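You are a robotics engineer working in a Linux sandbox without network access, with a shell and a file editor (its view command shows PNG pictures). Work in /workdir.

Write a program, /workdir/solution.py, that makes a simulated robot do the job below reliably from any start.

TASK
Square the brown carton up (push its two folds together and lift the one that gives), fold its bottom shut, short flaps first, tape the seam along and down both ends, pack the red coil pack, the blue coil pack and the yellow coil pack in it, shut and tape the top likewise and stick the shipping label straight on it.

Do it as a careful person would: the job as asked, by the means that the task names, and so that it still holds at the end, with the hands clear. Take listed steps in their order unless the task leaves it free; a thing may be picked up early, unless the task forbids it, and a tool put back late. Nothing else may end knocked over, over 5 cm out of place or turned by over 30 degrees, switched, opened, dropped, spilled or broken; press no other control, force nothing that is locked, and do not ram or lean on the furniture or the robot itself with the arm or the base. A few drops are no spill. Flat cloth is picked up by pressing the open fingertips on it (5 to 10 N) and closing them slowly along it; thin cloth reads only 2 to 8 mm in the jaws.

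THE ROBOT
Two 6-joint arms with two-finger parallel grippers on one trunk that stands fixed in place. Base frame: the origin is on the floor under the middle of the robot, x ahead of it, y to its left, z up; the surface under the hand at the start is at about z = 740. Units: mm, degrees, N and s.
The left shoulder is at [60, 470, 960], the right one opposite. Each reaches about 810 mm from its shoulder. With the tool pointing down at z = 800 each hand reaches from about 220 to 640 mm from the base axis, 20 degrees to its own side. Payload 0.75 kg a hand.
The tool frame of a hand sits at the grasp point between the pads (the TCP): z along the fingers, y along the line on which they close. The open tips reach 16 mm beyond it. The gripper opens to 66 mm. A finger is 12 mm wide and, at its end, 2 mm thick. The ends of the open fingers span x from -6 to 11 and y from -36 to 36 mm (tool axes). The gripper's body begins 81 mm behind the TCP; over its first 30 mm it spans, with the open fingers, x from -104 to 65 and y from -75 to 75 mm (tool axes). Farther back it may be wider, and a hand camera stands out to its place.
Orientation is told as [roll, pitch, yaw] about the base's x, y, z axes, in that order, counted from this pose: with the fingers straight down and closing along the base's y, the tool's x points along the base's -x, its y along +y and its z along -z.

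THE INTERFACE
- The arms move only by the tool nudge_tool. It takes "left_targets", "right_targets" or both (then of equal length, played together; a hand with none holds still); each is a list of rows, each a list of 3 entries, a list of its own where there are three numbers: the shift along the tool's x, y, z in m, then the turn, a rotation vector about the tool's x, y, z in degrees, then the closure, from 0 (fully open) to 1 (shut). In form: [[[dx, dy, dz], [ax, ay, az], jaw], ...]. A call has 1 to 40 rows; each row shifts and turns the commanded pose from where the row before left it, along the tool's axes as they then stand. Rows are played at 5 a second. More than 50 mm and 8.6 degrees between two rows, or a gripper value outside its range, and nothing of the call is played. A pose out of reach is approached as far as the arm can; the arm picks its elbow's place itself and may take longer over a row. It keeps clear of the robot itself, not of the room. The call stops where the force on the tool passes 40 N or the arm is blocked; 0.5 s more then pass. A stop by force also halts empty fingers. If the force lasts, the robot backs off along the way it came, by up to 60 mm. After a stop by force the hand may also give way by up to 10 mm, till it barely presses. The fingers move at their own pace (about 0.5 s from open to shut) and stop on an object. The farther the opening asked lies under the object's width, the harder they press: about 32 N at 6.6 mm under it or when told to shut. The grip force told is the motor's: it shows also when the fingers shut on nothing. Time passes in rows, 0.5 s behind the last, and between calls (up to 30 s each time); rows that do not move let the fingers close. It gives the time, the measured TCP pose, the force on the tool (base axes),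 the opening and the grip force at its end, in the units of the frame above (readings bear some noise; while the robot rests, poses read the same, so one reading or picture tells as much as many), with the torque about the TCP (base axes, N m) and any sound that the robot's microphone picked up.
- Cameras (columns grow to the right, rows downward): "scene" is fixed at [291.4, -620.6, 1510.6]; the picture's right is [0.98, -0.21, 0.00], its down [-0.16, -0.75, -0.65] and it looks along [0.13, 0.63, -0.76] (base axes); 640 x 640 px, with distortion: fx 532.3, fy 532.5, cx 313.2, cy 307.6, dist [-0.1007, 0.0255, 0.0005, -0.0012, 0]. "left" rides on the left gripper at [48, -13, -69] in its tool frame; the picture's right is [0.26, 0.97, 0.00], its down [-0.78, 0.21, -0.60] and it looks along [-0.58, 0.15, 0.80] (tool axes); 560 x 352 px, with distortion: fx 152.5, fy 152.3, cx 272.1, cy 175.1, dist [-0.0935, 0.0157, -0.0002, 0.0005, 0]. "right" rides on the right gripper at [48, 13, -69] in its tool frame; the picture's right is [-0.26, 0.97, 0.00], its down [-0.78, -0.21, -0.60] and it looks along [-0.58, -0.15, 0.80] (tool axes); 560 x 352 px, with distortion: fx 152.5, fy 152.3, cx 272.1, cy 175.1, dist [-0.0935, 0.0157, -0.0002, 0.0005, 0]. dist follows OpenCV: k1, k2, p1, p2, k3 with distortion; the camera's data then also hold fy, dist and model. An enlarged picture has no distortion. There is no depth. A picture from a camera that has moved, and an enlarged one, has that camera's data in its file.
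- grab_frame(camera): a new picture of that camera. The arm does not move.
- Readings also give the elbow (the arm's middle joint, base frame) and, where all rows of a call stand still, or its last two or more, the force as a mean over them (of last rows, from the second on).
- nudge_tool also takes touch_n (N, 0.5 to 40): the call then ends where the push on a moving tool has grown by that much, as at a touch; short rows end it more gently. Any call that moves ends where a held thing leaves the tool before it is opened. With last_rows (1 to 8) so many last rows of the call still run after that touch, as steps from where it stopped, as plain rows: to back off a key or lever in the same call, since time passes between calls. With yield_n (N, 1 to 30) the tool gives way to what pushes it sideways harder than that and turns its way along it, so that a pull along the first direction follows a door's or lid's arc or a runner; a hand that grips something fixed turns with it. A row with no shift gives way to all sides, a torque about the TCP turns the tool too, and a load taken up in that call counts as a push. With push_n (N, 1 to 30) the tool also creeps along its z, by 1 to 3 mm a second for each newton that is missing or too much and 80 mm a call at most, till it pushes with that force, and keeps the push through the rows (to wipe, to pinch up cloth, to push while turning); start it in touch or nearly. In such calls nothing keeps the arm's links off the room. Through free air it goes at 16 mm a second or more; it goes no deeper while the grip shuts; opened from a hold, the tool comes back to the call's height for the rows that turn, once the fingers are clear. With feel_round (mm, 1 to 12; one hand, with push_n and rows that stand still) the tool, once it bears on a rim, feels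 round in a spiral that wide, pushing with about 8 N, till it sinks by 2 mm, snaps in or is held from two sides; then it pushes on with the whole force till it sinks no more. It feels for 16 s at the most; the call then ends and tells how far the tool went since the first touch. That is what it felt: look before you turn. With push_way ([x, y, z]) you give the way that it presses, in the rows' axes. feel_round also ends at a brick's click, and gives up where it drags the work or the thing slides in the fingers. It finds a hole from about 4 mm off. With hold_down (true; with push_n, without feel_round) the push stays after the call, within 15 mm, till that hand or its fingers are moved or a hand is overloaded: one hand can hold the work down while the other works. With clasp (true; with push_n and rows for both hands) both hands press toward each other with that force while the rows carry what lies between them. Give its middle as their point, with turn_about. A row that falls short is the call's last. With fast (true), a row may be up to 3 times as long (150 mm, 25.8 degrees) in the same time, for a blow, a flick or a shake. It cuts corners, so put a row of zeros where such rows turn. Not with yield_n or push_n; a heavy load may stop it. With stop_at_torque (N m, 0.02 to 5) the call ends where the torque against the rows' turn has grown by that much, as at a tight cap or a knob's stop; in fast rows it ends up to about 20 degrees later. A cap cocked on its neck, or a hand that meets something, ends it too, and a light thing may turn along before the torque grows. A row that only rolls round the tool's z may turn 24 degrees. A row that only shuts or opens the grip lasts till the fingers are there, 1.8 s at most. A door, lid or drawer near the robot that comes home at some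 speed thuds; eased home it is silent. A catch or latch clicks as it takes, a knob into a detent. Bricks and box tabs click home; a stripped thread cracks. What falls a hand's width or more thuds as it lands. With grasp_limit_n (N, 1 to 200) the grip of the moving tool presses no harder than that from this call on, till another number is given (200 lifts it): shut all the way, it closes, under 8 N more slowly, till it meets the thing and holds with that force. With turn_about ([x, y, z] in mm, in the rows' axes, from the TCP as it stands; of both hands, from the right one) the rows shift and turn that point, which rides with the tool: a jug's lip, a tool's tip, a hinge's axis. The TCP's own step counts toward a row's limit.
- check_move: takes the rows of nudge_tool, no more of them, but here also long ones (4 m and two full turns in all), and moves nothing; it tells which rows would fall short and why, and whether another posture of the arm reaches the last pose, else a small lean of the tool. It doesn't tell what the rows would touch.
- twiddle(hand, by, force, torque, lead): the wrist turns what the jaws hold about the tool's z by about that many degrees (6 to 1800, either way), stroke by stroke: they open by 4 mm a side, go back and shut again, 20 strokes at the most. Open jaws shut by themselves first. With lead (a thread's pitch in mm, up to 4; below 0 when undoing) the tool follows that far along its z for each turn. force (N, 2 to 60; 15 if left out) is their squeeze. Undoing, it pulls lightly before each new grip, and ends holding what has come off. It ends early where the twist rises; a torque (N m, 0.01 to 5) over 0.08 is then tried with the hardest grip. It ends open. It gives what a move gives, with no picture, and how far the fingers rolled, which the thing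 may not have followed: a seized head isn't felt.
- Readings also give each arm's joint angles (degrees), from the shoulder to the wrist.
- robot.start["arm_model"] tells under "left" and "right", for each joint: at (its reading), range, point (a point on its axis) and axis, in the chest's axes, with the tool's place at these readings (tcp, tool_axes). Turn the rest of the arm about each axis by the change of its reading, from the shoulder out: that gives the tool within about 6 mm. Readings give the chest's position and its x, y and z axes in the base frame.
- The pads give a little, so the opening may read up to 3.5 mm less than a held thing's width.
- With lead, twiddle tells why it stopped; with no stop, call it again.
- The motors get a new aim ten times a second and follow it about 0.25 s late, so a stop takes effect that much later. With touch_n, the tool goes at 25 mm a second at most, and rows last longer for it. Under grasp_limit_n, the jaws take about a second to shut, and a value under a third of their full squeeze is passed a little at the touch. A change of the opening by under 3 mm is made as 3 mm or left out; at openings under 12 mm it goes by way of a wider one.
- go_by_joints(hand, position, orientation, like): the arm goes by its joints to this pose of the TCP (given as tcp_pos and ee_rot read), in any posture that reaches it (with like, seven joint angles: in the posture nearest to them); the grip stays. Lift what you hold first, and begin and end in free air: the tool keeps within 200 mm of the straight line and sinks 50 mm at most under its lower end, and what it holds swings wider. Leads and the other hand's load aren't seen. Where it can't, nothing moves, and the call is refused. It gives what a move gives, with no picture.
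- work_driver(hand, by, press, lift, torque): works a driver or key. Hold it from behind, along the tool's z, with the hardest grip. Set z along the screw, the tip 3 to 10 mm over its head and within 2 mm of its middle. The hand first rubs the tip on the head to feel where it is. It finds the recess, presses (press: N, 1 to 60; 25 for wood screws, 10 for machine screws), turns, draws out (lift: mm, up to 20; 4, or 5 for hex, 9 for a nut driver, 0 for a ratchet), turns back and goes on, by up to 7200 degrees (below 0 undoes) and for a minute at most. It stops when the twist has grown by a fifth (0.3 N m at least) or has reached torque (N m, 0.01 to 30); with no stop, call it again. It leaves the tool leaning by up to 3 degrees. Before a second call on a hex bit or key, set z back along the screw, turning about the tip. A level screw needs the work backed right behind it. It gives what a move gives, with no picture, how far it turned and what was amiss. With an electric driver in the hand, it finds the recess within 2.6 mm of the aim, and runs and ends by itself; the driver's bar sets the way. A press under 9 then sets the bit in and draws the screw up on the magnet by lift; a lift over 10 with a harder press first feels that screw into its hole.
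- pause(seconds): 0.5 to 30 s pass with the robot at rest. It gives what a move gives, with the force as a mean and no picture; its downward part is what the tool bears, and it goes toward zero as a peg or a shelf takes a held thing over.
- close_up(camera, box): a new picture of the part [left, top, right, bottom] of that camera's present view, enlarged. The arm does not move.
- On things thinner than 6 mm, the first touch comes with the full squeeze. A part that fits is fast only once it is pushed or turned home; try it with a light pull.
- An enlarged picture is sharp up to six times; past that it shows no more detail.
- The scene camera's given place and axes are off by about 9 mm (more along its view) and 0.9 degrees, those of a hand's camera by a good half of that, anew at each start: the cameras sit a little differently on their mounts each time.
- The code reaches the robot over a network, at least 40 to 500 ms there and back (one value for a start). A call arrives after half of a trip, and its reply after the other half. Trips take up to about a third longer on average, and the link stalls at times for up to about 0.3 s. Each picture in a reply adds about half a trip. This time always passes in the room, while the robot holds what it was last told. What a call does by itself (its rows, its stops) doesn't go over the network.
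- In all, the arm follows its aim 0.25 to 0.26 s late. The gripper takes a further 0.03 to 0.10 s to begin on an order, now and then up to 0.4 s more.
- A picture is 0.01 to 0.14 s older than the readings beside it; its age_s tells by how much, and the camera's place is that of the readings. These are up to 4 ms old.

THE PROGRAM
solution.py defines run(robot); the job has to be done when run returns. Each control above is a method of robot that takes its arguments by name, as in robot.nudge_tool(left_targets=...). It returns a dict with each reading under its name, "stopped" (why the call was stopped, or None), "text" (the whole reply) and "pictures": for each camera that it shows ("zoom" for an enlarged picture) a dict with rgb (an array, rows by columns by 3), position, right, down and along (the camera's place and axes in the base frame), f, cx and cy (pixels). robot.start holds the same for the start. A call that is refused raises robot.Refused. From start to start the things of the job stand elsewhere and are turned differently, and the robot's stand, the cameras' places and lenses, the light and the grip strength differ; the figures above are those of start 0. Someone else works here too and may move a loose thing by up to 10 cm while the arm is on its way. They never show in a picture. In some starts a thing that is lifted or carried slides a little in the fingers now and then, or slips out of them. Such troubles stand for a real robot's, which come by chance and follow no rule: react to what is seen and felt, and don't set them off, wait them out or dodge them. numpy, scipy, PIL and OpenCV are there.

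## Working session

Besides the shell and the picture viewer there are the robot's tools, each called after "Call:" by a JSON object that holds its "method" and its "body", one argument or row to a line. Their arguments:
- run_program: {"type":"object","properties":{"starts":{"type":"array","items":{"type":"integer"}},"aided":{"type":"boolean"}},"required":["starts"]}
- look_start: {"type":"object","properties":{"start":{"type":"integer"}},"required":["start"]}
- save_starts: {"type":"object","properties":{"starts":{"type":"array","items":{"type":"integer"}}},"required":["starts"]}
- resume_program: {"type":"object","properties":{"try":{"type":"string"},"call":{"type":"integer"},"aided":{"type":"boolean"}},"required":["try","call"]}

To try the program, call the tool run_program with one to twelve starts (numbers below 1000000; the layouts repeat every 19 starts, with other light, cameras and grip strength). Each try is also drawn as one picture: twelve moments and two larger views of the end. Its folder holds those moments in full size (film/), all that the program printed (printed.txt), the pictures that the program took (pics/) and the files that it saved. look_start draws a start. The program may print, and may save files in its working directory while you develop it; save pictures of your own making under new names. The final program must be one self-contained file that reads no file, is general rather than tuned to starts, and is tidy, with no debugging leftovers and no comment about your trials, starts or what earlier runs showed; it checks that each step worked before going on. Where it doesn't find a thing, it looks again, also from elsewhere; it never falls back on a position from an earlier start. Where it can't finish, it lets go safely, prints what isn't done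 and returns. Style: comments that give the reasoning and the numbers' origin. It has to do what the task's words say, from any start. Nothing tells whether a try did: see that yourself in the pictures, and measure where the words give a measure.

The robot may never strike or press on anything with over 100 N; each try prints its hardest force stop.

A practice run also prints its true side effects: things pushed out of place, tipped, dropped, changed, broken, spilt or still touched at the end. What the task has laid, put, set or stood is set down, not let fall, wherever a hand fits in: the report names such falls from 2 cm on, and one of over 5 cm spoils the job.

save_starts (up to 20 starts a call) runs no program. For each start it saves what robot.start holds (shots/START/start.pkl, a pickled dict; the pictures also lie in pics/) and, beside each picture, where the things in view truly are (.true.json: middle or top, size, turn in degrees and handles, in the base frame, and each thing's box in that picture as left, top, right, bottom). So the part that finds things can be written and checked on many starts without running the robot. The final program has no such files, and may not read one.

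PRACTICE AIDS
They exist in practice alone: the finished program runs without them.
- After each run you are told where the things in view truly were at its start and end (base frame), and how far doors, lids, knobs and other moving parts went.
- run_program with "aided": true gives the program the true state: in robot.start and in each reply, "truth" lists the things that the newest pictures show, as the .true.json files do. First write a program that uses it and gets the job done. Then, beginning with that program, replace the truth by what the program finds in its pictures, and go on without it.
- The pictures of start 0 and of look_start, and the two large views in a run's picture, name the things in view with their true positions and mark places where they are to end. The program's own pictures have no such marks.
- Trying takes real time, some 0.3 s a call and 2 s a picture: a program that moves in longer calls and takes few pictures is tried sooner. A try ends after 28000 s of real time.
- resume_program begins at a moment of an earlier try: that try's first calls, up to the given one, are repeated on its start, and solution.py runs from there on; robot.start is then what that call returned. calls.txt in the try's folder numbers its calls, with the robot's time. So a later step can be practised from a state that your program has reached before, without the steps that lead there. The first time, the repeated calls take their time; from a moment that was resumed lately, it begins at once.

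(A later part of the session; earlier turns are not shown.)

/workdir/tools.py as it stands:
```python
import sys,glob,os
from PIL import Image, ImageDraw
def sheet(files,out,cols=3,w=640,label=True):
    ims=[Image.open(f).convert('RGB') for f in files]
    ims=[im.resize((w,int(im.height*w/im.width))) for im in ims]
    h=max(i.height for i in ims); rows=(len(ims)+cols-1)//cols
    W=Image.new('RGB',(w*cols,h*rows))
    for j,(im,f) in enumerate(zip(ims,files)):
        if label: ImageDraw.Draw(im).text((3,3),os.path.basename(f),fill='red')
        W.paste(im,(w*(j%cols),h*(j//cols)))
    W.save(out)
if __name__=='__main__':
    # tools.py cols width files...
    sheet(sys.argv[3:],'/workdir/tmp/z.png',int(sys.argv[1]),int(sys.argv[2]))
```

View /workdir/tmp/z.png

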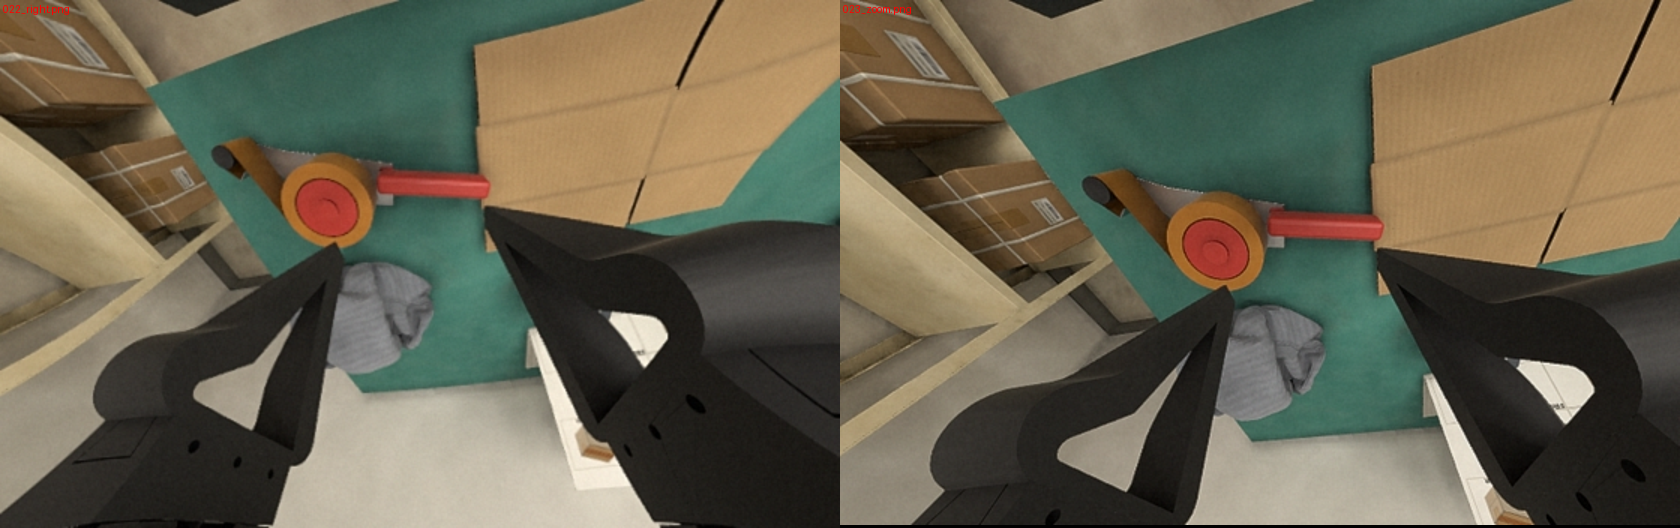

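```bash
cd /workdir
cat > src/dev.py <<'EOF'
"""development helpers (never part of the final program)"""
import json, math, time, pickle, os, sys
import numpy as np
from scipy.spatial.transform import Rotation as Rot
np.set_printoptions(precision=1, suppress=True, linewidth=200)
DOWN = np.diag([-1.0, 1.0, -1.0])
X, Y, Z = np.eye(3)
def V(*a): return np.array(a, float)
def unit(v): v=np.asarray(v,float); return v/np.linalg.norm(v)
def rot(axis, deg): return Rot.from_rotvec(unit(axis)*math.radians(deg)).as_matrix()
def rv(R): return np.degrees(Rot.from_matrix(R).as_rotvec())
def rm(v): return Rot.from_rotvec(np.radians(v)).as_matrix()
def from_rpy(rpy): return Rot.from_euler('xyz', rpy, degrees=True).as_matrix() @ DOWN
def to_rpy(R): return Rot.from_matrix(R @ DOWN).as_euler('xyz', degrees=True)
def hd(deg): return V(math.cos(math.radians(deg)), math.sin(math.radians(deg)), 0)
def frame(z, y=None, x=None):
    z=unit(z)
    if y is not None:
        y=unit(y-z*(z@y)); x=np.cross(y,z)
    else:
        x=unit(x-z*(z@x)); y=np.cross(z,x)
    return np.stack([x,y,z],1)
SIDE={'left':-1,'right':1}
SH={'left':V(60,470,960),'right':V(60,-470,960)}
UP,FORE,HAND,BEND=305.9,300.0,199.7,11.25
LIM=np.array([[-175,175],[-104,70],[2,178],[-175,175],[-105,126],[-175,175]],float)
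def fk(h,q,full=False):
    s=SIDE[h]
    R0=rot(Z,s*q[0]); el=SH[h]+R0@rot(Y,q[1]+BEND)@V(0,0,UP)
    R2=R0@rot(Y,q[1]+q[2]); wr=el+R2@V(0,0,FORE)
    R=R2@rot(Z,s*q[3])@rot(Y,q[4])@rot(Z,s*q[5])
    p=wr+R[:,2]*HAND
    return (p,R,el,wr) if full else (p,R)
def ik(h,p,R,near=None):
    """all postures, nearest to `near` first"""
    s=SIDE[h]; w=p-R[:,2]*HAND-SH[h]; d=np.linalg.norm(w)
    if d>UP+FORE-1: return []
    q0=math.degrees(math.atan2(w[1],w[0])); a=math.degrees(math.atan2(math.hypot(w[0],w[1]),w[2]))
    b=math.degrees(math.acos(np.clip((UP**2+d*d-FORE**2)/(2*UP*d),-1,1))); c=math.degrees(math.acos(np.clip((FORE**2+d*d-UP**2)/(2*FORE*d),-1,1)))
    q1=a-b-BEND; q2=a+c-q1
    M=(rot(Z,q0)@rot(Y,q1+q2)).T@R; out=[]
    for sg in (1,-1):
        q4=sg*math.degrees(math.acos(np.clip(M[2,2],-1,1)))
        q3=math.degrees(math.atan2(sg*M[1,2],sg*M[0,2])); q5=math.degrees(math.atan2(sg*M[2,1],-sg*M[2,0]))
        out.append(V(s*q0,q1,q2,s*q3,q4,s*q5))
    if near is not None: out.sort(key=lambda q: np.abs(q-near).sum())
    return out
def margin(q): return np.minimum(q-LIM[:,0],LIM[:,1]-q).min()
_log=None
def log(*a):
    global _log
    if _log is None: _log=open('log.txt','a')
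    print(*a,file=_log,flush=True)
class Bot:
    def __init__(s,robot,state=None):
        s.robot=robot; s.n=0; s.r=None; s.T={}; s.extra={}
        if state:
            d=pickle.load(open(state,'rb')); s.__dict__.update(d); s.robot=robot
            s.take(robot.start); log('resumed',state,s.n)
        else:
            s.take(robot.start); s.cam0={k:v for k,v in robot.start['pictures']['scene'].items() if k!='rgb'}
            s.cmd={h:s.pose(h) for h in SIDE}; s.jaw={h:0.0 for h in SIDE}
    def save(s,name=''):
        pickle.dump({k:v for k,v in s.__dict__.items() if k!='robot'},open(f'state_{name or s.n}.pkl','wb')); log('## checkpoint',name,'call',s.n)
    def take(s,r):
        if 'time' in r: s.r={k:v for k,v in r.items() if k!='pictures'}
        for t in r.get('truth') or []: s.T[t['name']]=t
    def call(s,name,**k):
        s.n+=1; r=getattr(s.robot,name)(**k); s.take(r); return r
    def pose(s,h): return V(*s.r[h+'_tcp_pos']),from_rpy(s.r[h+'_ee_rot'])
    def q(s,h): return np.delete(V(*s.r[h+'_joint angles']),2)
    def force(s,h): return V(*s.r[h+'_ft_force'])
    def width(s,h): return s.r[h+'_gripper_width']
    def show(s,h,tag=''):
        p,R=s.pose(h); log(f"[{s.n} t{s.r['time']:.0f}]",tag,h[0],'p',p,'err',p-s.cmd[h][0],rv(R@s.cmd[h][1].T),'F',s.force(h),'M',s.r[h+'_torque'],'w',s.width(h),s.r[h+'_finger_force'],'q',s.q(h).round(0))
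    def angles(s,tag=''):
        c=s.T.get('brown carton',{})
        log(f'[{s.n}]',tag,'carton',c.get('centre'),c.get('yaw'),c.get('tilt'),{n[13:].replace(' flap','').replace(' bottom','B').replace(' top','T').replace(' wall','W'):t['now'] for n,t in sorted(s.T.items()) if 'now' in t})
    def move(s,left=None,right=None,step=30,turn=7,settle=0,**opt):
        """each hand: list of (p,R[,jaw]) waypoints (None keeps), equal length"""
        paths={h:w for h,w in (('left',left),('right',right)) if w is not None}
        paths={h:([w] if isinstance(w,tuple) else w) for h,w in paths.items()}
        cur={h:(s.cmd[h][0],s.cmd[h][1],s.jaw[h]) for h in paths}; seq={h:[] for h in paths}
        for i in range(len(next(iter(paths.values())))):
            nxt={}
            for h in paths:
                w=tuple(paths[h][i])+(None,)*3; nxt[h]=tuple(c if a is None else a for a,c in zip(w,cur[h]))
            n=max(1,*[math.ceil(max(np.linalg.norm(nxt[h][0]-cur[h][0])/step,np.linalg.norm(rv(cur[h][1].T@nxt[h][1]))/turn)-1e-6) for h in paths])
            for h in paths:
                (p0,R0,j0),(p1,R1,j1)=cur[h],nxt[h]; a=rv(R0.T@R1)
                seq[h]+=[(p0+(p1-p0)*k/n,R0@rm(a*k/n),j1) for k in range(1,n+1)]
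            cur=nxt
        for h in paths: seq[h]+=[seq[h][-1]]*settle
        N=len(next(iter(seq.values())))
        for h in paths:
            q=s.q(h)
            for k,(p,R,j) in enumerate(seq[h]):
                qs=ik(h,p,R,q)
                if not qs or margin(qs[0])<0 or np.abs(qs[0]-q).max()>45: log('!! ik trouble',h,k,N,p,qs[0] if qs else None); break
                q=qs[0]
        for a in range(0,N,40):
            args=dict(opt)
            for h in paths:
                p,R=s.cmd[h]; rows=[]
                for p1,R1,j in seq[h][a:a+40]:
                    rows.append([(R.T@(p1-p)/1000).tolist(),rv(R.T@R1).tolist(),float(j)]); p,R=p1,R1
                args[h+'_targets']=rows; s.cmd[h]=(p,R); s.jaw[h]=j
            r=s.call('nudge_tool',**args)
            notes=[l for l in r['text'].split('\n') if not any(l.startswith(k) for k in ('time','left_','right_','chest','left joints','right joints'))]
            if notes: log(f'[{s.n}] note:',' | '.join(notes))
            if r['stopped']:
                for h in paths: s.cmd[h]=s.pose(h)
                return r['stopped']
    def go(s,h,p=None,R=None,jaw=None,**k): return s.move(**{h:(p,R,jaw)},**k)
    def by(s,h,d,**k): return s.go(h,s.cmd[h][0]+V(*d),**k)
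    def trim(s,h,p,R,n=2):
        for i in range(n):
            pm,Rm=s.pose(h); s.go(h,s.cmd[h][0]+(p-pm)*0.8,rm(rv(R@Rm.T)*0.8)@s.cmd[h][1])
    def joints(s,h,p,R,q=None):
        k={} if q is None else dict(like=np.insert(q,2,0).tolist())
        r=s.call('go_by_joints',hand=h,position=p.tolist(),orientation=to_rpy(R).tolist(),**k); s.cmd[h]=(p,R)
        if r['stopped']: log('joints stopped',r['stopped']); s.cmd[h]=s.pose(h)
    def look(s,cam): return s.call('grab_frame',camera=cam)['pictures'][cam]
    def zoom(s,cam,box): return s.call('close_up',camera=cam,box=[int(v) for v in box])['pictures']['zoom']
    def snap(s,p,size=400):
        c=s.cam0; d=V(*p)-c['position']; z=d@c['along']; x,y=d@c['right']/z,d@c['down']/z; r2=x*x+y*y; k=1+c['dist'][0]*r2+c['dist'][1]*r2*r2
        u,v=c['cx']+c['f']*x*k,c['cy']+c['f']*y*k; w=min(size/2/z*c['f'],319); u=np.clip(u,w,639-w); v=np.clip(v,w,639-w)
        return s.zoom('scene',[u-w,v-w,u+w,v+w])
EOF
cat > solution.py <<'EOF'
import sys; sys.path.insert(0,'/workdir/src')
from dev import *
def run(robot):
    b=Bot(robot)
    for h in SIDE: log(h,b.pose(h)[0],fk(h,b.q(h))[0],rv(fk(h,b.q(h))[1].T@b.pose(h)[1]),ik(h,*b.pose(h),b.q(h))[0],b.q(h))
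    b.go('right',V(350,-450,1000),DOWN); b.look('right')
    g=b.T['red tape gun']; log(g)
    u=hd(g['yaw']); v=np.cross(Z,u); hp=V(*g['handles'][0])
    R=frame(-Z,x=-u)
    b.go('right',hp+u*20+Z*150,R); b.show('right'); b.look('right')
    b.go('right',hp+u*20+Z*60,R); b.trim('right',hp+u*20+Z*60,R); b.show('right'); b.look('right'); b.snap(hp,300)
    b.save()
    b.by('right',(0,0,-62),step=10); b.show('right'); b.look('right'); b.snap(hp,300)
    b.go('right',jaw=1,settle=3); b.show('right'); log(b.T['red tape gun'])
    for i in range(3):
        b.by('right',(0,0,25),step=5,settle=3); b.show('right'); b.look('right'); log(b.T['red tape gun'])
    b.snap(hp+u*80,450)
    b.call('pause',seconds=5); log(b.T['red tape gun'])
    b.save()
EOF
cat > last.sh <<'EOF'
#!/bin/bash
# show log of the last run, make a sheet of its pictures
d=$(ls -d /workdir/runs/* | tail -1); echo $d; cut -c1-${W:-330} $d/log.txt | tail -n ${N:-100}
fs=$(ls $d/pics/*.png | grep -v '/000_'); [ -n "$fs" ] && python3 /workdir/tools.py ${1:-4} ${2:-480} $fs
EOF
chmod +x last.sh
```

```text
(no output)
```

Call:
{"method": "run_program", "body": {
  "starts": [5],
  "aided": true
}}

```text
start 5: the program ran to its end; ended at 26 s after 21 calls; force stops 0; side effects: order gun is still touched; picture: runs/005_start5/film.png
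truly, at the start (base frame, mm): brown carton middle [412.0, -144.0, 742.0], turned -83.0 degrees; red coil pack middle [423.0, 302.0, 766.0], turned -88.0 degrees; brown carton inside top [368.0, -150.0, 819.0], turned -83.0 degrees; blue coil pack middle [425.0, 214.0, 766.0], turned -90.0 degrees; yellow coil pack middle [426.0, 126.0, 766.0], turned -87.0 degrees; shipping label middle [619.0, -307.0, 815.0], turned -84.0 degrees; grey pack tray middle [425.0, 214.0, 747.0], turned -89.0 degrees; brown carton front bottom flap middle [324.0, -156.0, 742.0], turned to 0.0 degrees (shut 90.0, open 0.0); brown carton left bottom flap middle [324.0, -121.0, 749.0], turned to 0.0 degrees (shut 90.0, open 0.0); brown carton left wall middle [408.0, -110.0, 749.0], turned to 2.0 degrees (shut 90.0, open 0.0); brown carton back bottom flap middle [344.0, -305.0, 751.0], turned to 0.2 degrees (shut 90.0, open 0.0); brown carton back wall middle [432.0, -293.0, 751.0], turned to 178.0 degrees (shut 90.0, open 0.0); blue work shirt middle [625.0, 288.0, 784.0], its own corners (two of the hem, then the upper outer ends) [[533.0, 280.0, 743.0], [636.0, 306.0, 742.0], [545.0, 164.0, 752.0], [558.0, 347.0, 741.0]], the middle of its top edge [734.0, 257.0, 745.0], 12% lying open; brown carton right wall middle [436.0, -328.0, 744.0], turned to 2.0 degrees (shut 90.0, open 0.0); brown carton left top flap middle [492.0, -99.0, 749.0], turned to 0.0 degrees (shut 90.0, open 0.0); brown carton front top flap middle [501.0, -133.0, 742.0], turned to 0.0 degrees (shut 90.0, open 0.0)
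truly, at the end (base frame, mm): brown carton middle [412.0, -144.0, 742.0], turned -83.0 degrees; red coil pack middle [423.0, 302.0, 766.0], turned -88.0 degrees; brown carton inside top [368.0, -150.0, 818.0], turned -83.0 degrees; blue coil pack middle [425.0, 214.0, 766.0], turned -90.0 degrees; yellow coil pack middle [426.0, 126.0, 766.0], turned -87.0 degrees; shipping label middle [619.0, -307.0, 815.0], turned -84.0 degrees; red tape gun middle [343.0, -564.0, 810.0], turned -87.0 degrees; brown carton right bottom flap middle [352.0, -339.0, 744.0], turned to -0.0 degrees (shut 90.0, open 0.0); brown carton back bottom flap middle [344.0, -305.0, 751.0], turned to 0.2 degrees (shut 90.0, open 0.0); brown carton right wall middle [436.0, -328.0, 744.0], turned to 2.0 degrees (shut 90.0, open 0.0); brown carton back wall middle [432.0, -293.0, 751.0], turned to 178.0 degrees (shut 90.0, open 0.0); grey pack tray middle [425.0, 214.0, 747.0], turned -89.0 degrees; brown carton right top flap middle [520.0, -317.0, 744.0], turned to -0.0 degrees (shut 90.0, open 0.0); brown carton back top flap middle [520.0, -282.0, 751.0], turned to 0.0 degrees (shut 90.0, open 0.0); blue work shirt middle [625.0, 288.0, 784.0], its own corners (two of the hem, then the upper outer ends) [[533.0, 280.0, 743.0], [636.0, 306.0, 742.0], [545.0, 164.0, 752.0], [558.0, 347.0, 741.0]], the middle of its top edge [734.0, 257.0, 745.0], 12% lying open; brown carton left wall middle [408.0, -110.0, 748.0], turned to 2.0 degrees (shut 90.0, open 0.0)
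truly, parts that move: brown carton front bottom flap turns from 90 (shut) to 0 (open) degrees: 0 at the start, 0 to 0 on the way, 0 at the end; brown carton left bottom flap turns from 90 (shut) to 0 (open) degrees: 0 at the start, 0 to 0 on the way, 0 at the end; brown carton left wall turns from 90 (shut) to 0 (open) degrees: 2 at the start, 2 to 2 on the way, 2 at the end; brown carton back bottom flap turns from 90 (shut) to 0 (open) degrees: 0.2 at the start, 0.2 to 0.2 on the way, 0.2 at the end; brown carton back wall turns from 90 (shut) to 0 (open) degrees: 178 at the start, 178 to 178 on the way, 178 at the end; brown carton right wall turns from 90 (shut) to 0 (open) degrees: 2 at the start, 2 to 2 on the way, 2 at the end; brown carton left top flap turns from 90 (shut) to 0 (open) degrees: 0 at the start, 0 to 0 on the way, 0 at the end; brown carton front top flap turns from 90 (shut) to 0 (open) degrees: 0 at the start, 0 to 0 on the way, 0 at the end
```

```bash
cd /workdir; ./last.sh
```

```text
/workdir/runs/005_start5
left [392.3 145.  971.5] [392.2 144.7 971.3] [-0.  -0.1 -0.1] [44.4 22.6 75.5 -0.1 82.6 44.4] [44.4 22.7 75.5  0.  82.6 44.3]
right [ 368.7 -198.3 1043.4] [ 369.  -198.6 1043.4] [-0. -0. -0.] [41.4 10.5 79.7 -0.2 90.3 41.3] [41.4 10.5 79.7 -0.2 90.4 41.3]
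{'name': 'red tape gun', 'centre': [351.0, -566.0, 769.0], 'size': [307.0, 125.0, 58.0], 'yaw': -90.0, 'tilt': 0, 'foot_top_z': [740.0, 798.0], 'handles': [[333.0, -473.0, 769.0]]}
[3 t6]  r p [ 333.2 -489.2  923.5] err [0.2 3.8 4.5] [ 0.8 -0.7  0.6] F [1.3 0.7 6.3] M [0.08, 0.32, -0.04] w 66.0 0.0 q [ -5. -10. 128.   1.  61.  84.]
[7 t9]  r p [ 333.3 -493.6  827.8] err [4.1 1.9 3.5] [ 0.7 -1.1 -0.1] F [-2.3 -0.7  2.2] M [0.04, -0.3, 0.0] w 66.0 0.0 q [ -5.   4. 136.   0.  40.  85.]
## checkpoint  call 9
[10 t11]  r p [ 332.4 -492.4  766.2] err [3.2 3.1 3.9] [ 0.6 -0.9 -0.1] F [ 2.6 -1.2  5.7] M [0.03, 0.34, -0.05] w 66.0 0.1 q [ -5.  15. 138.  -0.  27.  86.]
[13 t14]  r p [ 331.6 -492.4  765.2] err [2.4 3.1 2.9] [ 0.9 -0.7 -0.4] F [ 2.9 -1.8  8.3] M [-0.11, 0.47, 0.03] w 21.8 27.3 q [ -5.  16. 138.   1.  27.  85.]
{'name': 'red tape gun', 'centre': [350.0, -566.0, 769.0], 'size': [307.0, 125.0, 58.0], 'yaw': -89.0, 'tilt': 0, 'foot_top_z': [740.0, 798.0], 'handles': [[331.0, -473.0, 769.0]]}
[14 t16]  r p [ 324.3 -491.6  779.4] err [-4.9  3.9 -7.9] [1.2 1.1 0.2] F [  4.    0.8 -13.6] M [0.16, -0.2, 0.07] w 21.6 26.9 q [ -5.  13. 138.   1.  32.  84.]
{'name': 'red tape gun', 'centre': [346.0, -565.0, 777.0], 'size': [307.0, 125.0, 58.0], 'yaw': -87.0, 'tilt': 4, 'foot_top_z': [737.0, 818.0], 'handles': [[324.0, -473.0, 784.0]]}
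[16 t18]  r p [ 321.6 -490.9  803.4] err [-7.6  4.6 -8.9] [1.3 1.5 0.1] F [  0.3   0.1 -13.1] M [0.21, -0.23, 0.02] w 21.6 26.6 q [ -5.   8. 137.   1.  37.  84.]
{'name': 'red tape gun', 'centre': [343.0, -564.0, 793.0], 'size': [307.0, 125.0, 58.0], 'yaw': -87.0, 'tilt': 10, 'foot_top_z': [736.0, 850.0], 'handles': [[321.0, -473.0, 810.0]]}
[18 t20]  r p [ 321.2 -491.1  829. ] err [-8.   4.4 -8.3] [ 1.4  1.5 -0. ] F [ -0.6   0.1 -13. ] M [0.21, -0.18, -0.03] w 21.6 26.6 q [ -5.   3. 136.   1.  43.  84.]
{'name': 'red tape gun', 'centre': [343.0, -563.0, 809.0], 'size': [307.0, 125.0, 58.0], 'yaw': -87.0, 'tilt': 17, 'foot_top_z': [735.0, 883.0], 'handles': [[321.0, -475.0, 836.0]]}
{'name': 'red tape gun', 'centre': [343.0, -564.0, 810.0], 'size': [307.0, 125.0, 58.0], 'yaw': -87.0, 'tilt': 17, 'foot_top_z': [735.0, 884.0], 'handles': [[322.0, -475.0, 838.0]]}
## checkpoint  call 21
```

View /workdir/tmp/z.png

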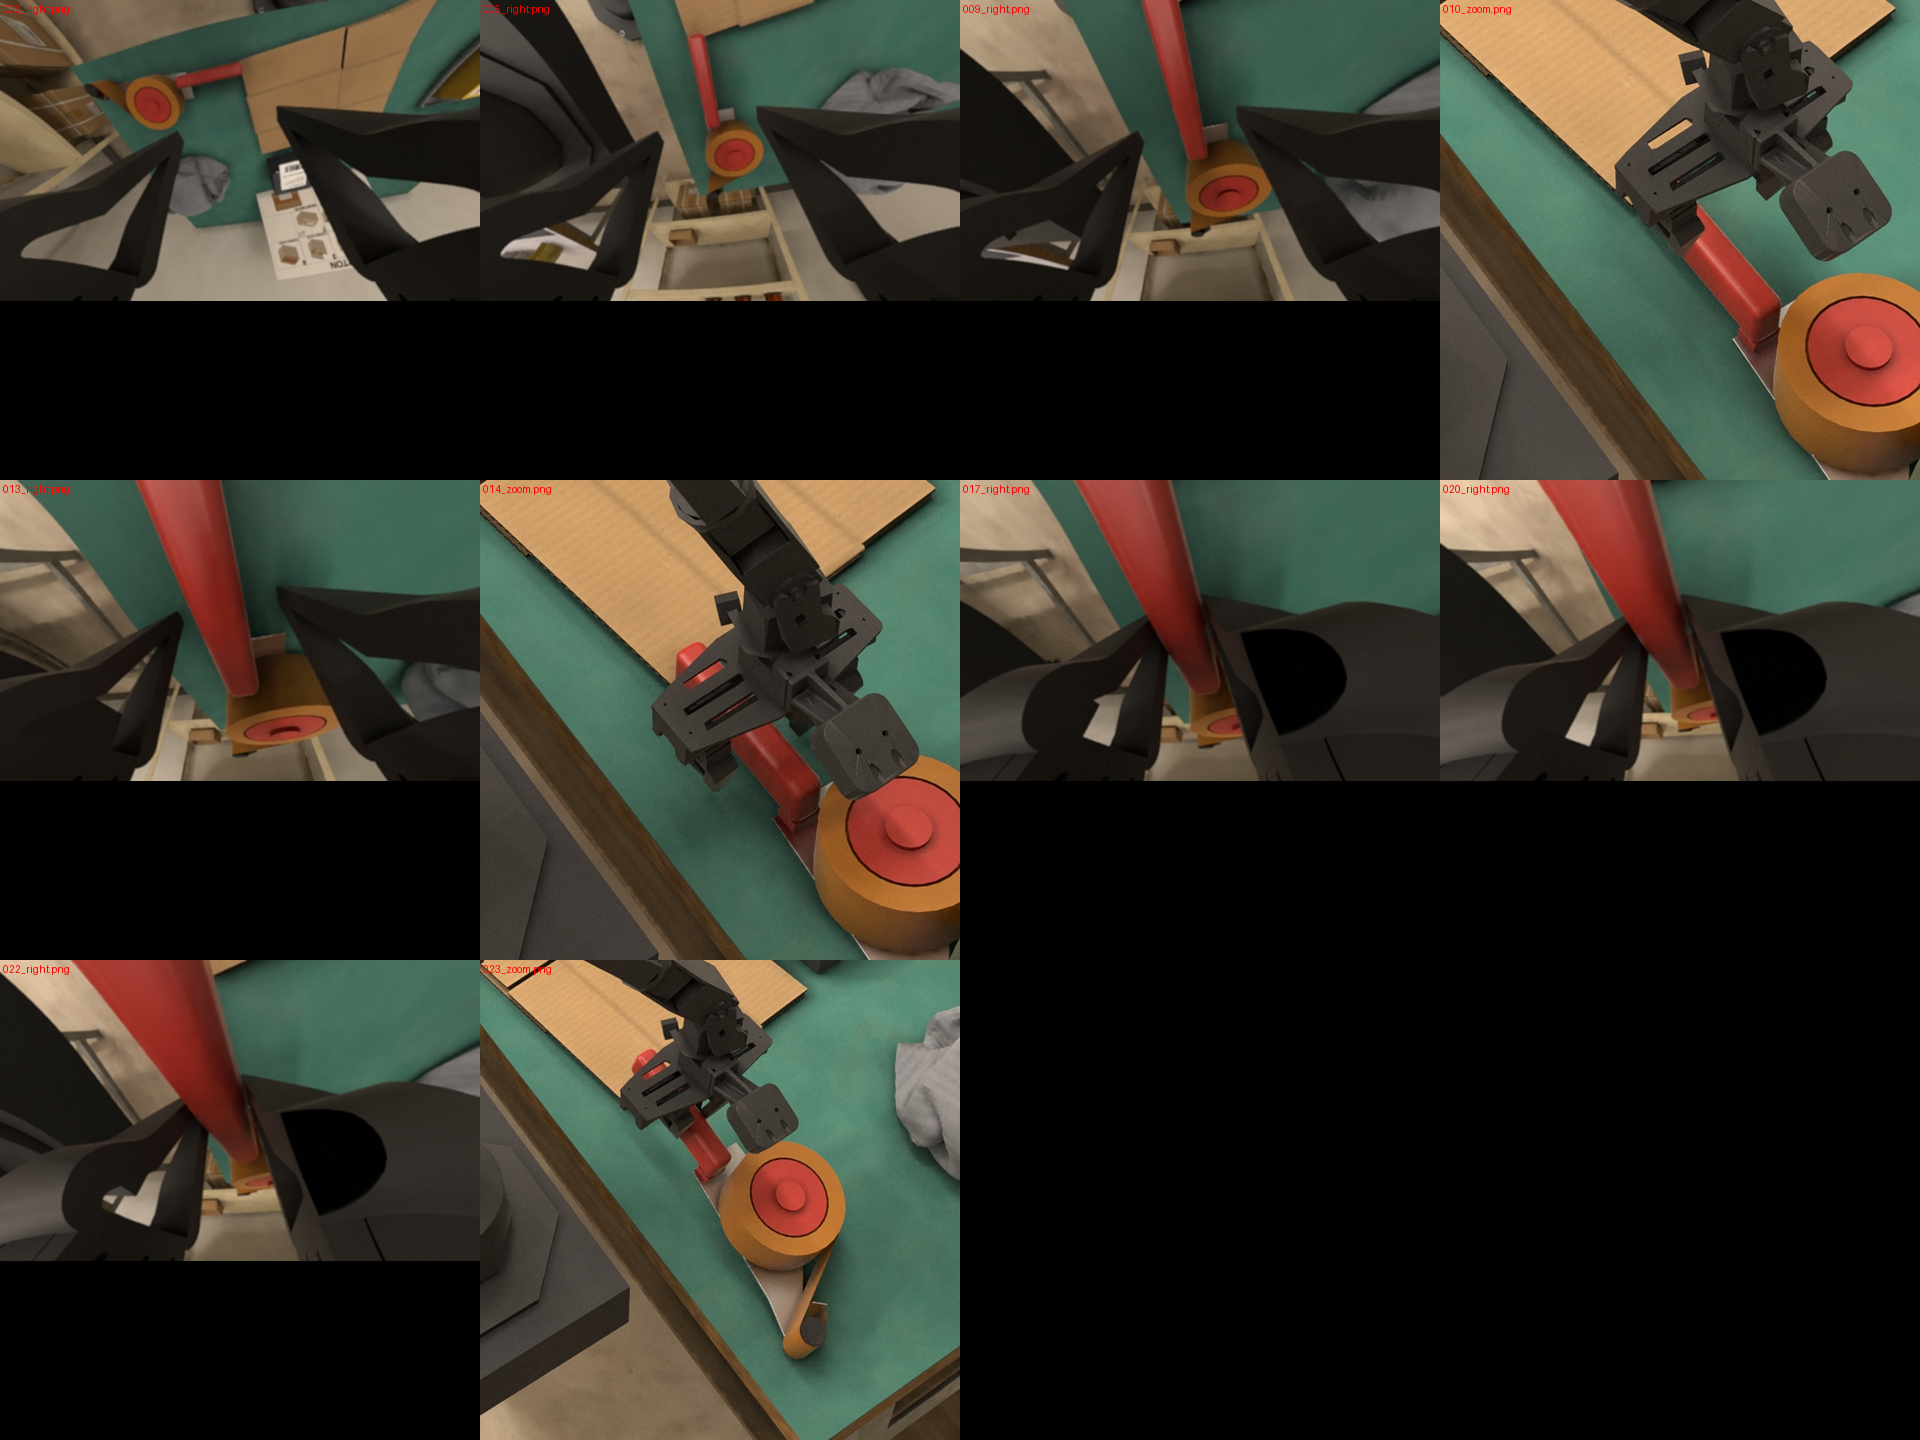

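```bash
cd /workdir
cat > solution.py <<'EOF'
import sys; sys.path.insert(0,'/workdir/src')
from dev import *
def run(robot):
    b=Bot(robot)
    c=b.T['brown carton']; e=hd(c['yaw']); f=np.cross(Z,e); O=V(*c['centre']); O[2]=740
    A=O-110*e; B=O+110*e; C=O+260*e
    def tilt(d,a): return frame(-Z*math.cos(math.radians(a))+d*math.sin(math.radians(a)),x=-d)
    RL=tilt(e,25); RR=tilt(-e,35)
    def tcp(tip,R): return tip-R[:,2]*16
    b.move(left=(tcp(A-e*20+Z*60,RL),RL),right=(tcp(C+e*20+Z*60,RR),RR))
    b.move(left=(tcp(A-e*20+Z*25,RL),RL),right=(tcp(C+e*20+Z*25,RR),RR))
    for h in SIDE:
        b.show(h); b.look(h)
        log(b.by(h,(0,0,-45),step=3,touch_n=4)); b.show(h,'touch'); b.look(h)
    b.save()
    b.move(left=(b.cmd['left'][0]+e*14+Z*2,None),right=(b.cmd['right'][0]-e*14+Z*3,None),step=4)
    for h in SIDE: b.show(h); b.look(h)
    b.angles()
    for i in range(3):
        b.by('right',-e*5+Z*1,step=3); b.show('right'); b.show('left'); b.angles()
    b.look('right'); b.snap(O+e*80,550)
    for i in range(4):
        b.by('right',-e*2+Z*6,step=3); b.show('right'); b.angles()
    b.look('right'); b.snap(O+e*80,550)
    b.save()
EOF
```

```text
(no output)
```

Call:
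{"method": "run_program", "body": {
  "starts": [5],
  "aided": true
}}

```text
start 5: the program ran to its end; ended at 19 s after 22 calls; force stops 0; side effects: none; picture: runs/006_start5/film.png
truly, at the start (base frame, mm): brown carton middle [412.0, -144.0, 742.0], turned -83.0 degrees; red coil pack middle [423.0, 302.0, 766.0], turned -88.0 degrees; brown carton inside top [368.0, -150.0, 819.0], turned -83.0 degrees; blue coil pack middle [425.0, 214.0, 766.0], turned -90.0 degrees; yellow coil pack middle [426.0, 126.0, 766.0], turned -87.0 degrees; shipping label middle [619.0, -307.0, 815.0], turned -84.0 degrees; grey pack tray middle [425.0, 214.0, 747.0], turned -89.0 degrees; brown carton front bottom flap middle [324.0, -156.0, 742.0], turned to 0.0 degrees (shut 90.0, open 0.0); brown carton left bottom flap middle [324.0, -121.0, 749.0], turned to 0.0 degrees (shut 90.0, open 0.0); brown carton left wall middle [408.0, -110.0, 749.0], turned to 2.0 degrees (shut 90.0, open 0.0); brown carton back bottom flap middle [344.0, -305.0, 751.0], turned to 0.2 degrees (shut 90.0, open 0.0); brown carton back wall middle [432.0, -293.0, 751.0], turned to 178.0 degrees (shut 90.0, open 0.0); blue work shirt middle [625.0, 288.0, 784.0], its own corners (two of the hem, then the upper outer ends) [[533.0, 280.0, 743.0], [636.0, 306.0, 742.0], [545.0, 164.0, 752.0], [558.0, 347.0, 741.0]], the middle of its top edge [734.0, 257.0, 745.0], 12% lying open; brown carton right wall middle [436.0, -328.0, 744.0], turned to 2.0 degrees (shut 90.0, open 0.0); brown carton left top flap middle [492.0, -99.0, 749.0], turned to 0.0 degrees (shut 90.0, open 0.0); brown carton front top flap middle [501.0, -133.0, 742.0], turned to 0.0 degrees (shut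 90.0, open 0.0)
truly, at the end (base frame, mm): brown carton middle [412.0, -144.0, 742.0], turned -83.0 degrees; red coil pack middle [423.0, 302.0, 766.0], turned -88.0 degrees; brown carton inside top [368.0, -150.0, 819.0], turned -83.0 degrees; blue coil pack middle [425.0, 214.0, 766.0], turned -90.0 degrees; yellow coil pack middle [426.0, 126.0, 766.0], turned -87.0 degrees; shipping label middle [619.0, -307.0, 815.0], turned -84.0 degrees; brown carton left wall middle [408.0, -110.0, 749.0], turned to 2.0 degrees (shut 90.0, open 0.0); brown carton right wall middle [436.0, -328.0, 744.0], turned to 2.0 degrees (shut 90.0, open 0.0); brown carton back wall middle [432.0, -293.0, 751.0], turned to 178.0 degrees (shut 90.0, open 0.0); brown carton left top flap middle [492.0, -99.0, 749.0], turned to 0.0 degrees (shut 90.0, open 0.0); brown carton right bottom flap middle [352.0, -339.0, 744.0], turned to -0.0 degrees (shut 90.0, open 0.0); brown carton left bottom flap middle [324.0, -121.0, 749.0], turned to 0.0 degrees (shut 90.0, open 0.0); brown carton right top flap middle [520.0, -317.0, 744.0], turned to -0.0 degrees (shut 90.0, open 0.0); brown carton back bottom flap middle [344.0, -305.0, 751.0], turned to 0.2 degrees (shut 90.0, open 0.0); brown carton back top flap middle [520.0, -282.0, 751.0], turned to 0.0 degrees (shut 90.0, open 0.0); brown carton front top flap middle [501.0, -133.0, 742.0], turned to 0.0 degrees (shut 90.0, open 0.0)
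truly, parts that move: brown carton front bottom flap turns from 90 (shut) to 0 (open) degrees: 0 at the start, 0 to 0 on the way, 0 at the end; brown carton left bottom flap turns from 90 (shut) to 0 (open) degrees: 0 at the start, 0 to 0 on the way, 0 at the end; brown carton left wall turns from 90 (shut) to 0 (open) degrees: 2 at the start, 2 to 2 on the way, 2 at the end; brown carton back bottom flap turns from 90 (shut) to 0 (open) degrees: 0.2 at the start, 0.2 to 0.2 on the way, 0.2 at the end; brown carton back wall turns from 90 (shut) to 0 (open) degrees: 178 at the start, 178 to 178 on the way, 178 at the end; brown carton right wall turns from 90 (shut) to 0 (open) degrees: 2 at the start, 2 to 2 on the way, 2 at the end; brown carton left top flap turns from 90 (shut) to 0 (open) degrees: 0 at the start, 0 to 0 on the way, 0 at the end; brown carton front top flap turns from 90 (shut) to 0 (open) degrees: 0 at the start, 0 to 0 on the way, 0 at the end
```

```bash
cd /workdir; ./last.sh
```

```text
/workdir/runs/006_start5
[2 t5]  l p [396.6  -6.6 782.8] err [1.3 1.7 3.3] [ 0.4 -0.1  0.1] F [-10.3  12.1   4.7] M [0.29, 0.24, -0.15] w 66.0 0.1 q [ 50.  46.  76.  21.  38. -47.]
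[4] note: stopped in row 8 (left hand): the force on the tool changed by as much as was asked; the commanded pose now lies on the row's line, as far along as the tool got
stopped in row 8 (left hand): the force on the tool changed by as much as was asked; the commanded pose now lies on the row's line, as far along as the tool got
[4 t7] touch l p [397.5  -7.6 763.7] err [0. 0. 0.] [0. 0. 0.] F [ 5.2 -6.1 -3.4] M [-0.27, -0.2, 0.12] w 66.0 0.1 q [ 50.  48.  76.  22.  36. -48.]
[5 t7]  r p [ 446.2 -427.4  780.2] err [-1.   3.6  2.1] [0.9 0.  0.1] F [-0.7  0.  -0.8] M [-0.03, -0.1, -0.05] w 66.0 0.1 q [ -10.   34.  107.   41.   59. -135.]
[7] note: stopped in row 3 (right hand): the force on the tool changed by as much as was asked; the commanded pose now lies on the row's line, as far along as the tool got
stopped in row 3 (right hand): the force on the tool changed by as much as was asked; the commanded pose now lies on the row's line, as far along as the tool got
[7 t9] touch r p [ 446.3 -427.5  779.1] err [0. 0. 0.] [0. 0. 0.] F [-2.   1.7 -0.8] M [-0.17, -0.29, -0.18] w 66.0 0.1 q [ -10.   34.  107.   41.   59. -136.]
## checkpoint  call 8
[9 t10]  l p [399.7 -19.9 771. ] err [0.5 1.6 5.3] [-0.2  0.1  0.1] F [-12.4  14.8   3.6] M [-0.28, -0.19, 0.09] w 66.0 0.1 q [ 51.  50.  72.  21.  38. -46.]
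[10 t10]  r p [ 442.9 -415.7  777.6] err [-1.7 -2.1 -4.5] [0.1 0.8 0.1] F [ 9.7 -2.5 -4.9] M [0.15, 0.19, 0.24] w 66.0 0.0 q [  -9.   34.  107.   42.   58. -135.]
[11]  carton [412.0, -144.0, 742.0] -83.0 0 {'backB': 0.2, 'backT': 0.0, 'backW': 178.0, 'frontB': 0.0, 'frontT': 0.0, 'leftB': 0.0, 'leftT': 0.0, 'leftW': 2.0, 'rightB': -0.0, 'rightT': -0.0, 'rightW': 2.0}
[12 t11]  r p [ 442.  -410.   776.9] err [-2.  -1.4 -6.2] [0.2 1.1 0.1] F [11.2 -2.6 -6.7] M [0.14, 0.21, 0.27] w 66.0 0.0 q [  -8.   34.  108.   42.   58. -134.]
[12 t11]  l p [399.8 -20.2 771.2] err [0.6 1.3 5.5] [-0.2  0.1  0.1] F [-9.7 13.3  4. ] M [-0.25, -0.18, 0.12] w 66.0 0.1 q [ 51.  50.  72.  20.  38. -46.]
[12]  carton [412.0, -144.0, 742.0] -83.0 0 {'backB': 0.2, 'backT': 0.0, 'backW': 178.0, 'frontB': 0.0, 'frontT': 0.0, 'leftB': 0.0, 'leftT': 0.0, 'leftW': 2.0, 'rightB': -0.0, 'rightT': -0.0, 'rightW': 2.0}
[13 t12]  r p [ 440.6 -404.3  777.8] err [-2.8 -0.6 -6.3] [0.2 1.1 0.1] F [11.5 -2.2 -7.2] M [0.13, 0.2, 0.25] w 66.0 0.0 q [  -7.   34.  108.   42.   58. -134.]
[13 t12]  l p [399.9 -20.4 771.2] err [0.7 1.1 5.5] [-0.2  0.1 -0. ] F [-10.4  12.7   3.4] M [-0.24, -0.18, 0.09] w 66.0 0.1 q [ 51.  50.  72.  20.  38. -46.]
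[13]  carton [412.0, -144.0, 742.0] -83.0 0 {'backB': 0.2, 'backT': 0.0, 'backW': 178.0, 'frontB': 0.0, 'frontT': 0.0, 'leftB': 0.0, 'leftT': 0.0, 'leftW': 2.0, 'rightB': -0.0, 'rightT': -0.0, 'rightW': 2.0}
[14 t13]  r p [ 439.8 -399.8  779.5] err [-3.  -1.1 -5.6] [0.1 1.1 0.2] F [11.5 -2.8 -6.3] M [0.16, 0.2, 0.23] w 66.0 0.0 q [  -7.   34.  108.   43.   57. -134.]
[14 t13]  l p [400.  -20.7 771.6] err [0.8 0.8 5.9] [-0.2  0.1 -0. ] F [-8.7 11.9  3.9] M [-0.25, -0.18, 0.09] w 66.0 0.2 q [ 51.  50.  72.  20.  38. -46.]
[14]  carton [412.0, -144.0, 742.0] -83.0 0 {'backB': 0.2, 'backT': 0.0, 'backW': 178.0, 'frontB': 0.0, 'frontT': 0.0, 'leftB': 0.0, 'leftT': 0.0, 'leftW': 2.0, 'rightB': -0.0, 'rightT': -0.0, 'rightW': 2.0}
[17 t15]  r p [ 441.  -398.1  784.2] err [-1.5 -1.4 -6.9] [ 0.   0.8 -0.2] F [10.9 -2.  -8.9] M [-0.14, -0.23, -0.15] w 66.0 0.0 q [  -6.   33.  109.   43.   57. -133.]
[17]  carton [412.0, -144.0, 742.0] -83.0 0 {'backB': 0.2, 'backT': 0.0, 'backW': 178.0, 'frontB': 0.0, 'frontT': 0.0, 'leftB': 0.0, 'leftT': 0.0, 'leftW': 2.0, 'rightB': -0.0, 'rightT': -0.0, 'rightW': 2.0}
[18 t16]  r p [ 441.1 -396.1  790.1] err [-1.2 -1.4 -7. ] [-0.   0.9 -0.3] F [ 8.  -1.5 -8.5] M [-0.15, -0.25, -0.17] w 66.0 0.1 q [  -6.   32.  109.   42.   58. -132.]
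[18]  carton [412.0, -144.0, 742.0] -83.0 0 {'backB': 0.2, 'backT': 0.0, 'backW': 178.0, 'frontB': 0.0, 'frontT': 0.0, 'leftB': 0.0, 'leftT': 0.0, 'leftW': 2.0, 'rightB': -0.0, 'rightT': -0.0, 'rightW': 2.0}
[19 t17]  r p [ 440.7 -394.4  795.7] err [-1.3 -1.6 -7.4] [ 0.   0.8 -0.2] F [11.5 -0.8 -7.6] M [-0.14, -0.2, -0.12] w 66.0 0.1 q [  -6.   31.  109.   42.   58. -131.]
[19]  carton [412.0, -144.0, 742.0] -83.0 0 {'backB': 0.2, 'backT': 0.0, 'backW': 178.0, 'frontB': 0.0, 'frontT': 0.0, 'leftB': 0.0, 'leftT': 0.0, 'leftW': 2.0, 'rightB': -0.0, 'rightT': -0.0, 'rightW': 2.0}
[20 t18]  r p [ 440.4 -392.4  802.8] err [-1.4 -1.6 -6.3] [-0.1  0.7 -0.3] F [ 9.6 -1.3 -7.9] M [-0.14, -0.26, -0.21] w 66.0 0.1 q [  -6.   30.  109.   42.   58. -130.]
[20]  carton [412.0, -144.0, 742.0] -83.0 0 {'backB': 0.2, 'backT': 0.0, 'backW': 178.0, 'frontB': 0.0, 'frontT': 0.0, 'leftB': 0.0, 'leftT': 0.0, 'leftW': 2.0, 'rightB': -0.0, 'rightT': -0.0, 'rightW': 2.0}
## checkpoint  call 22
```

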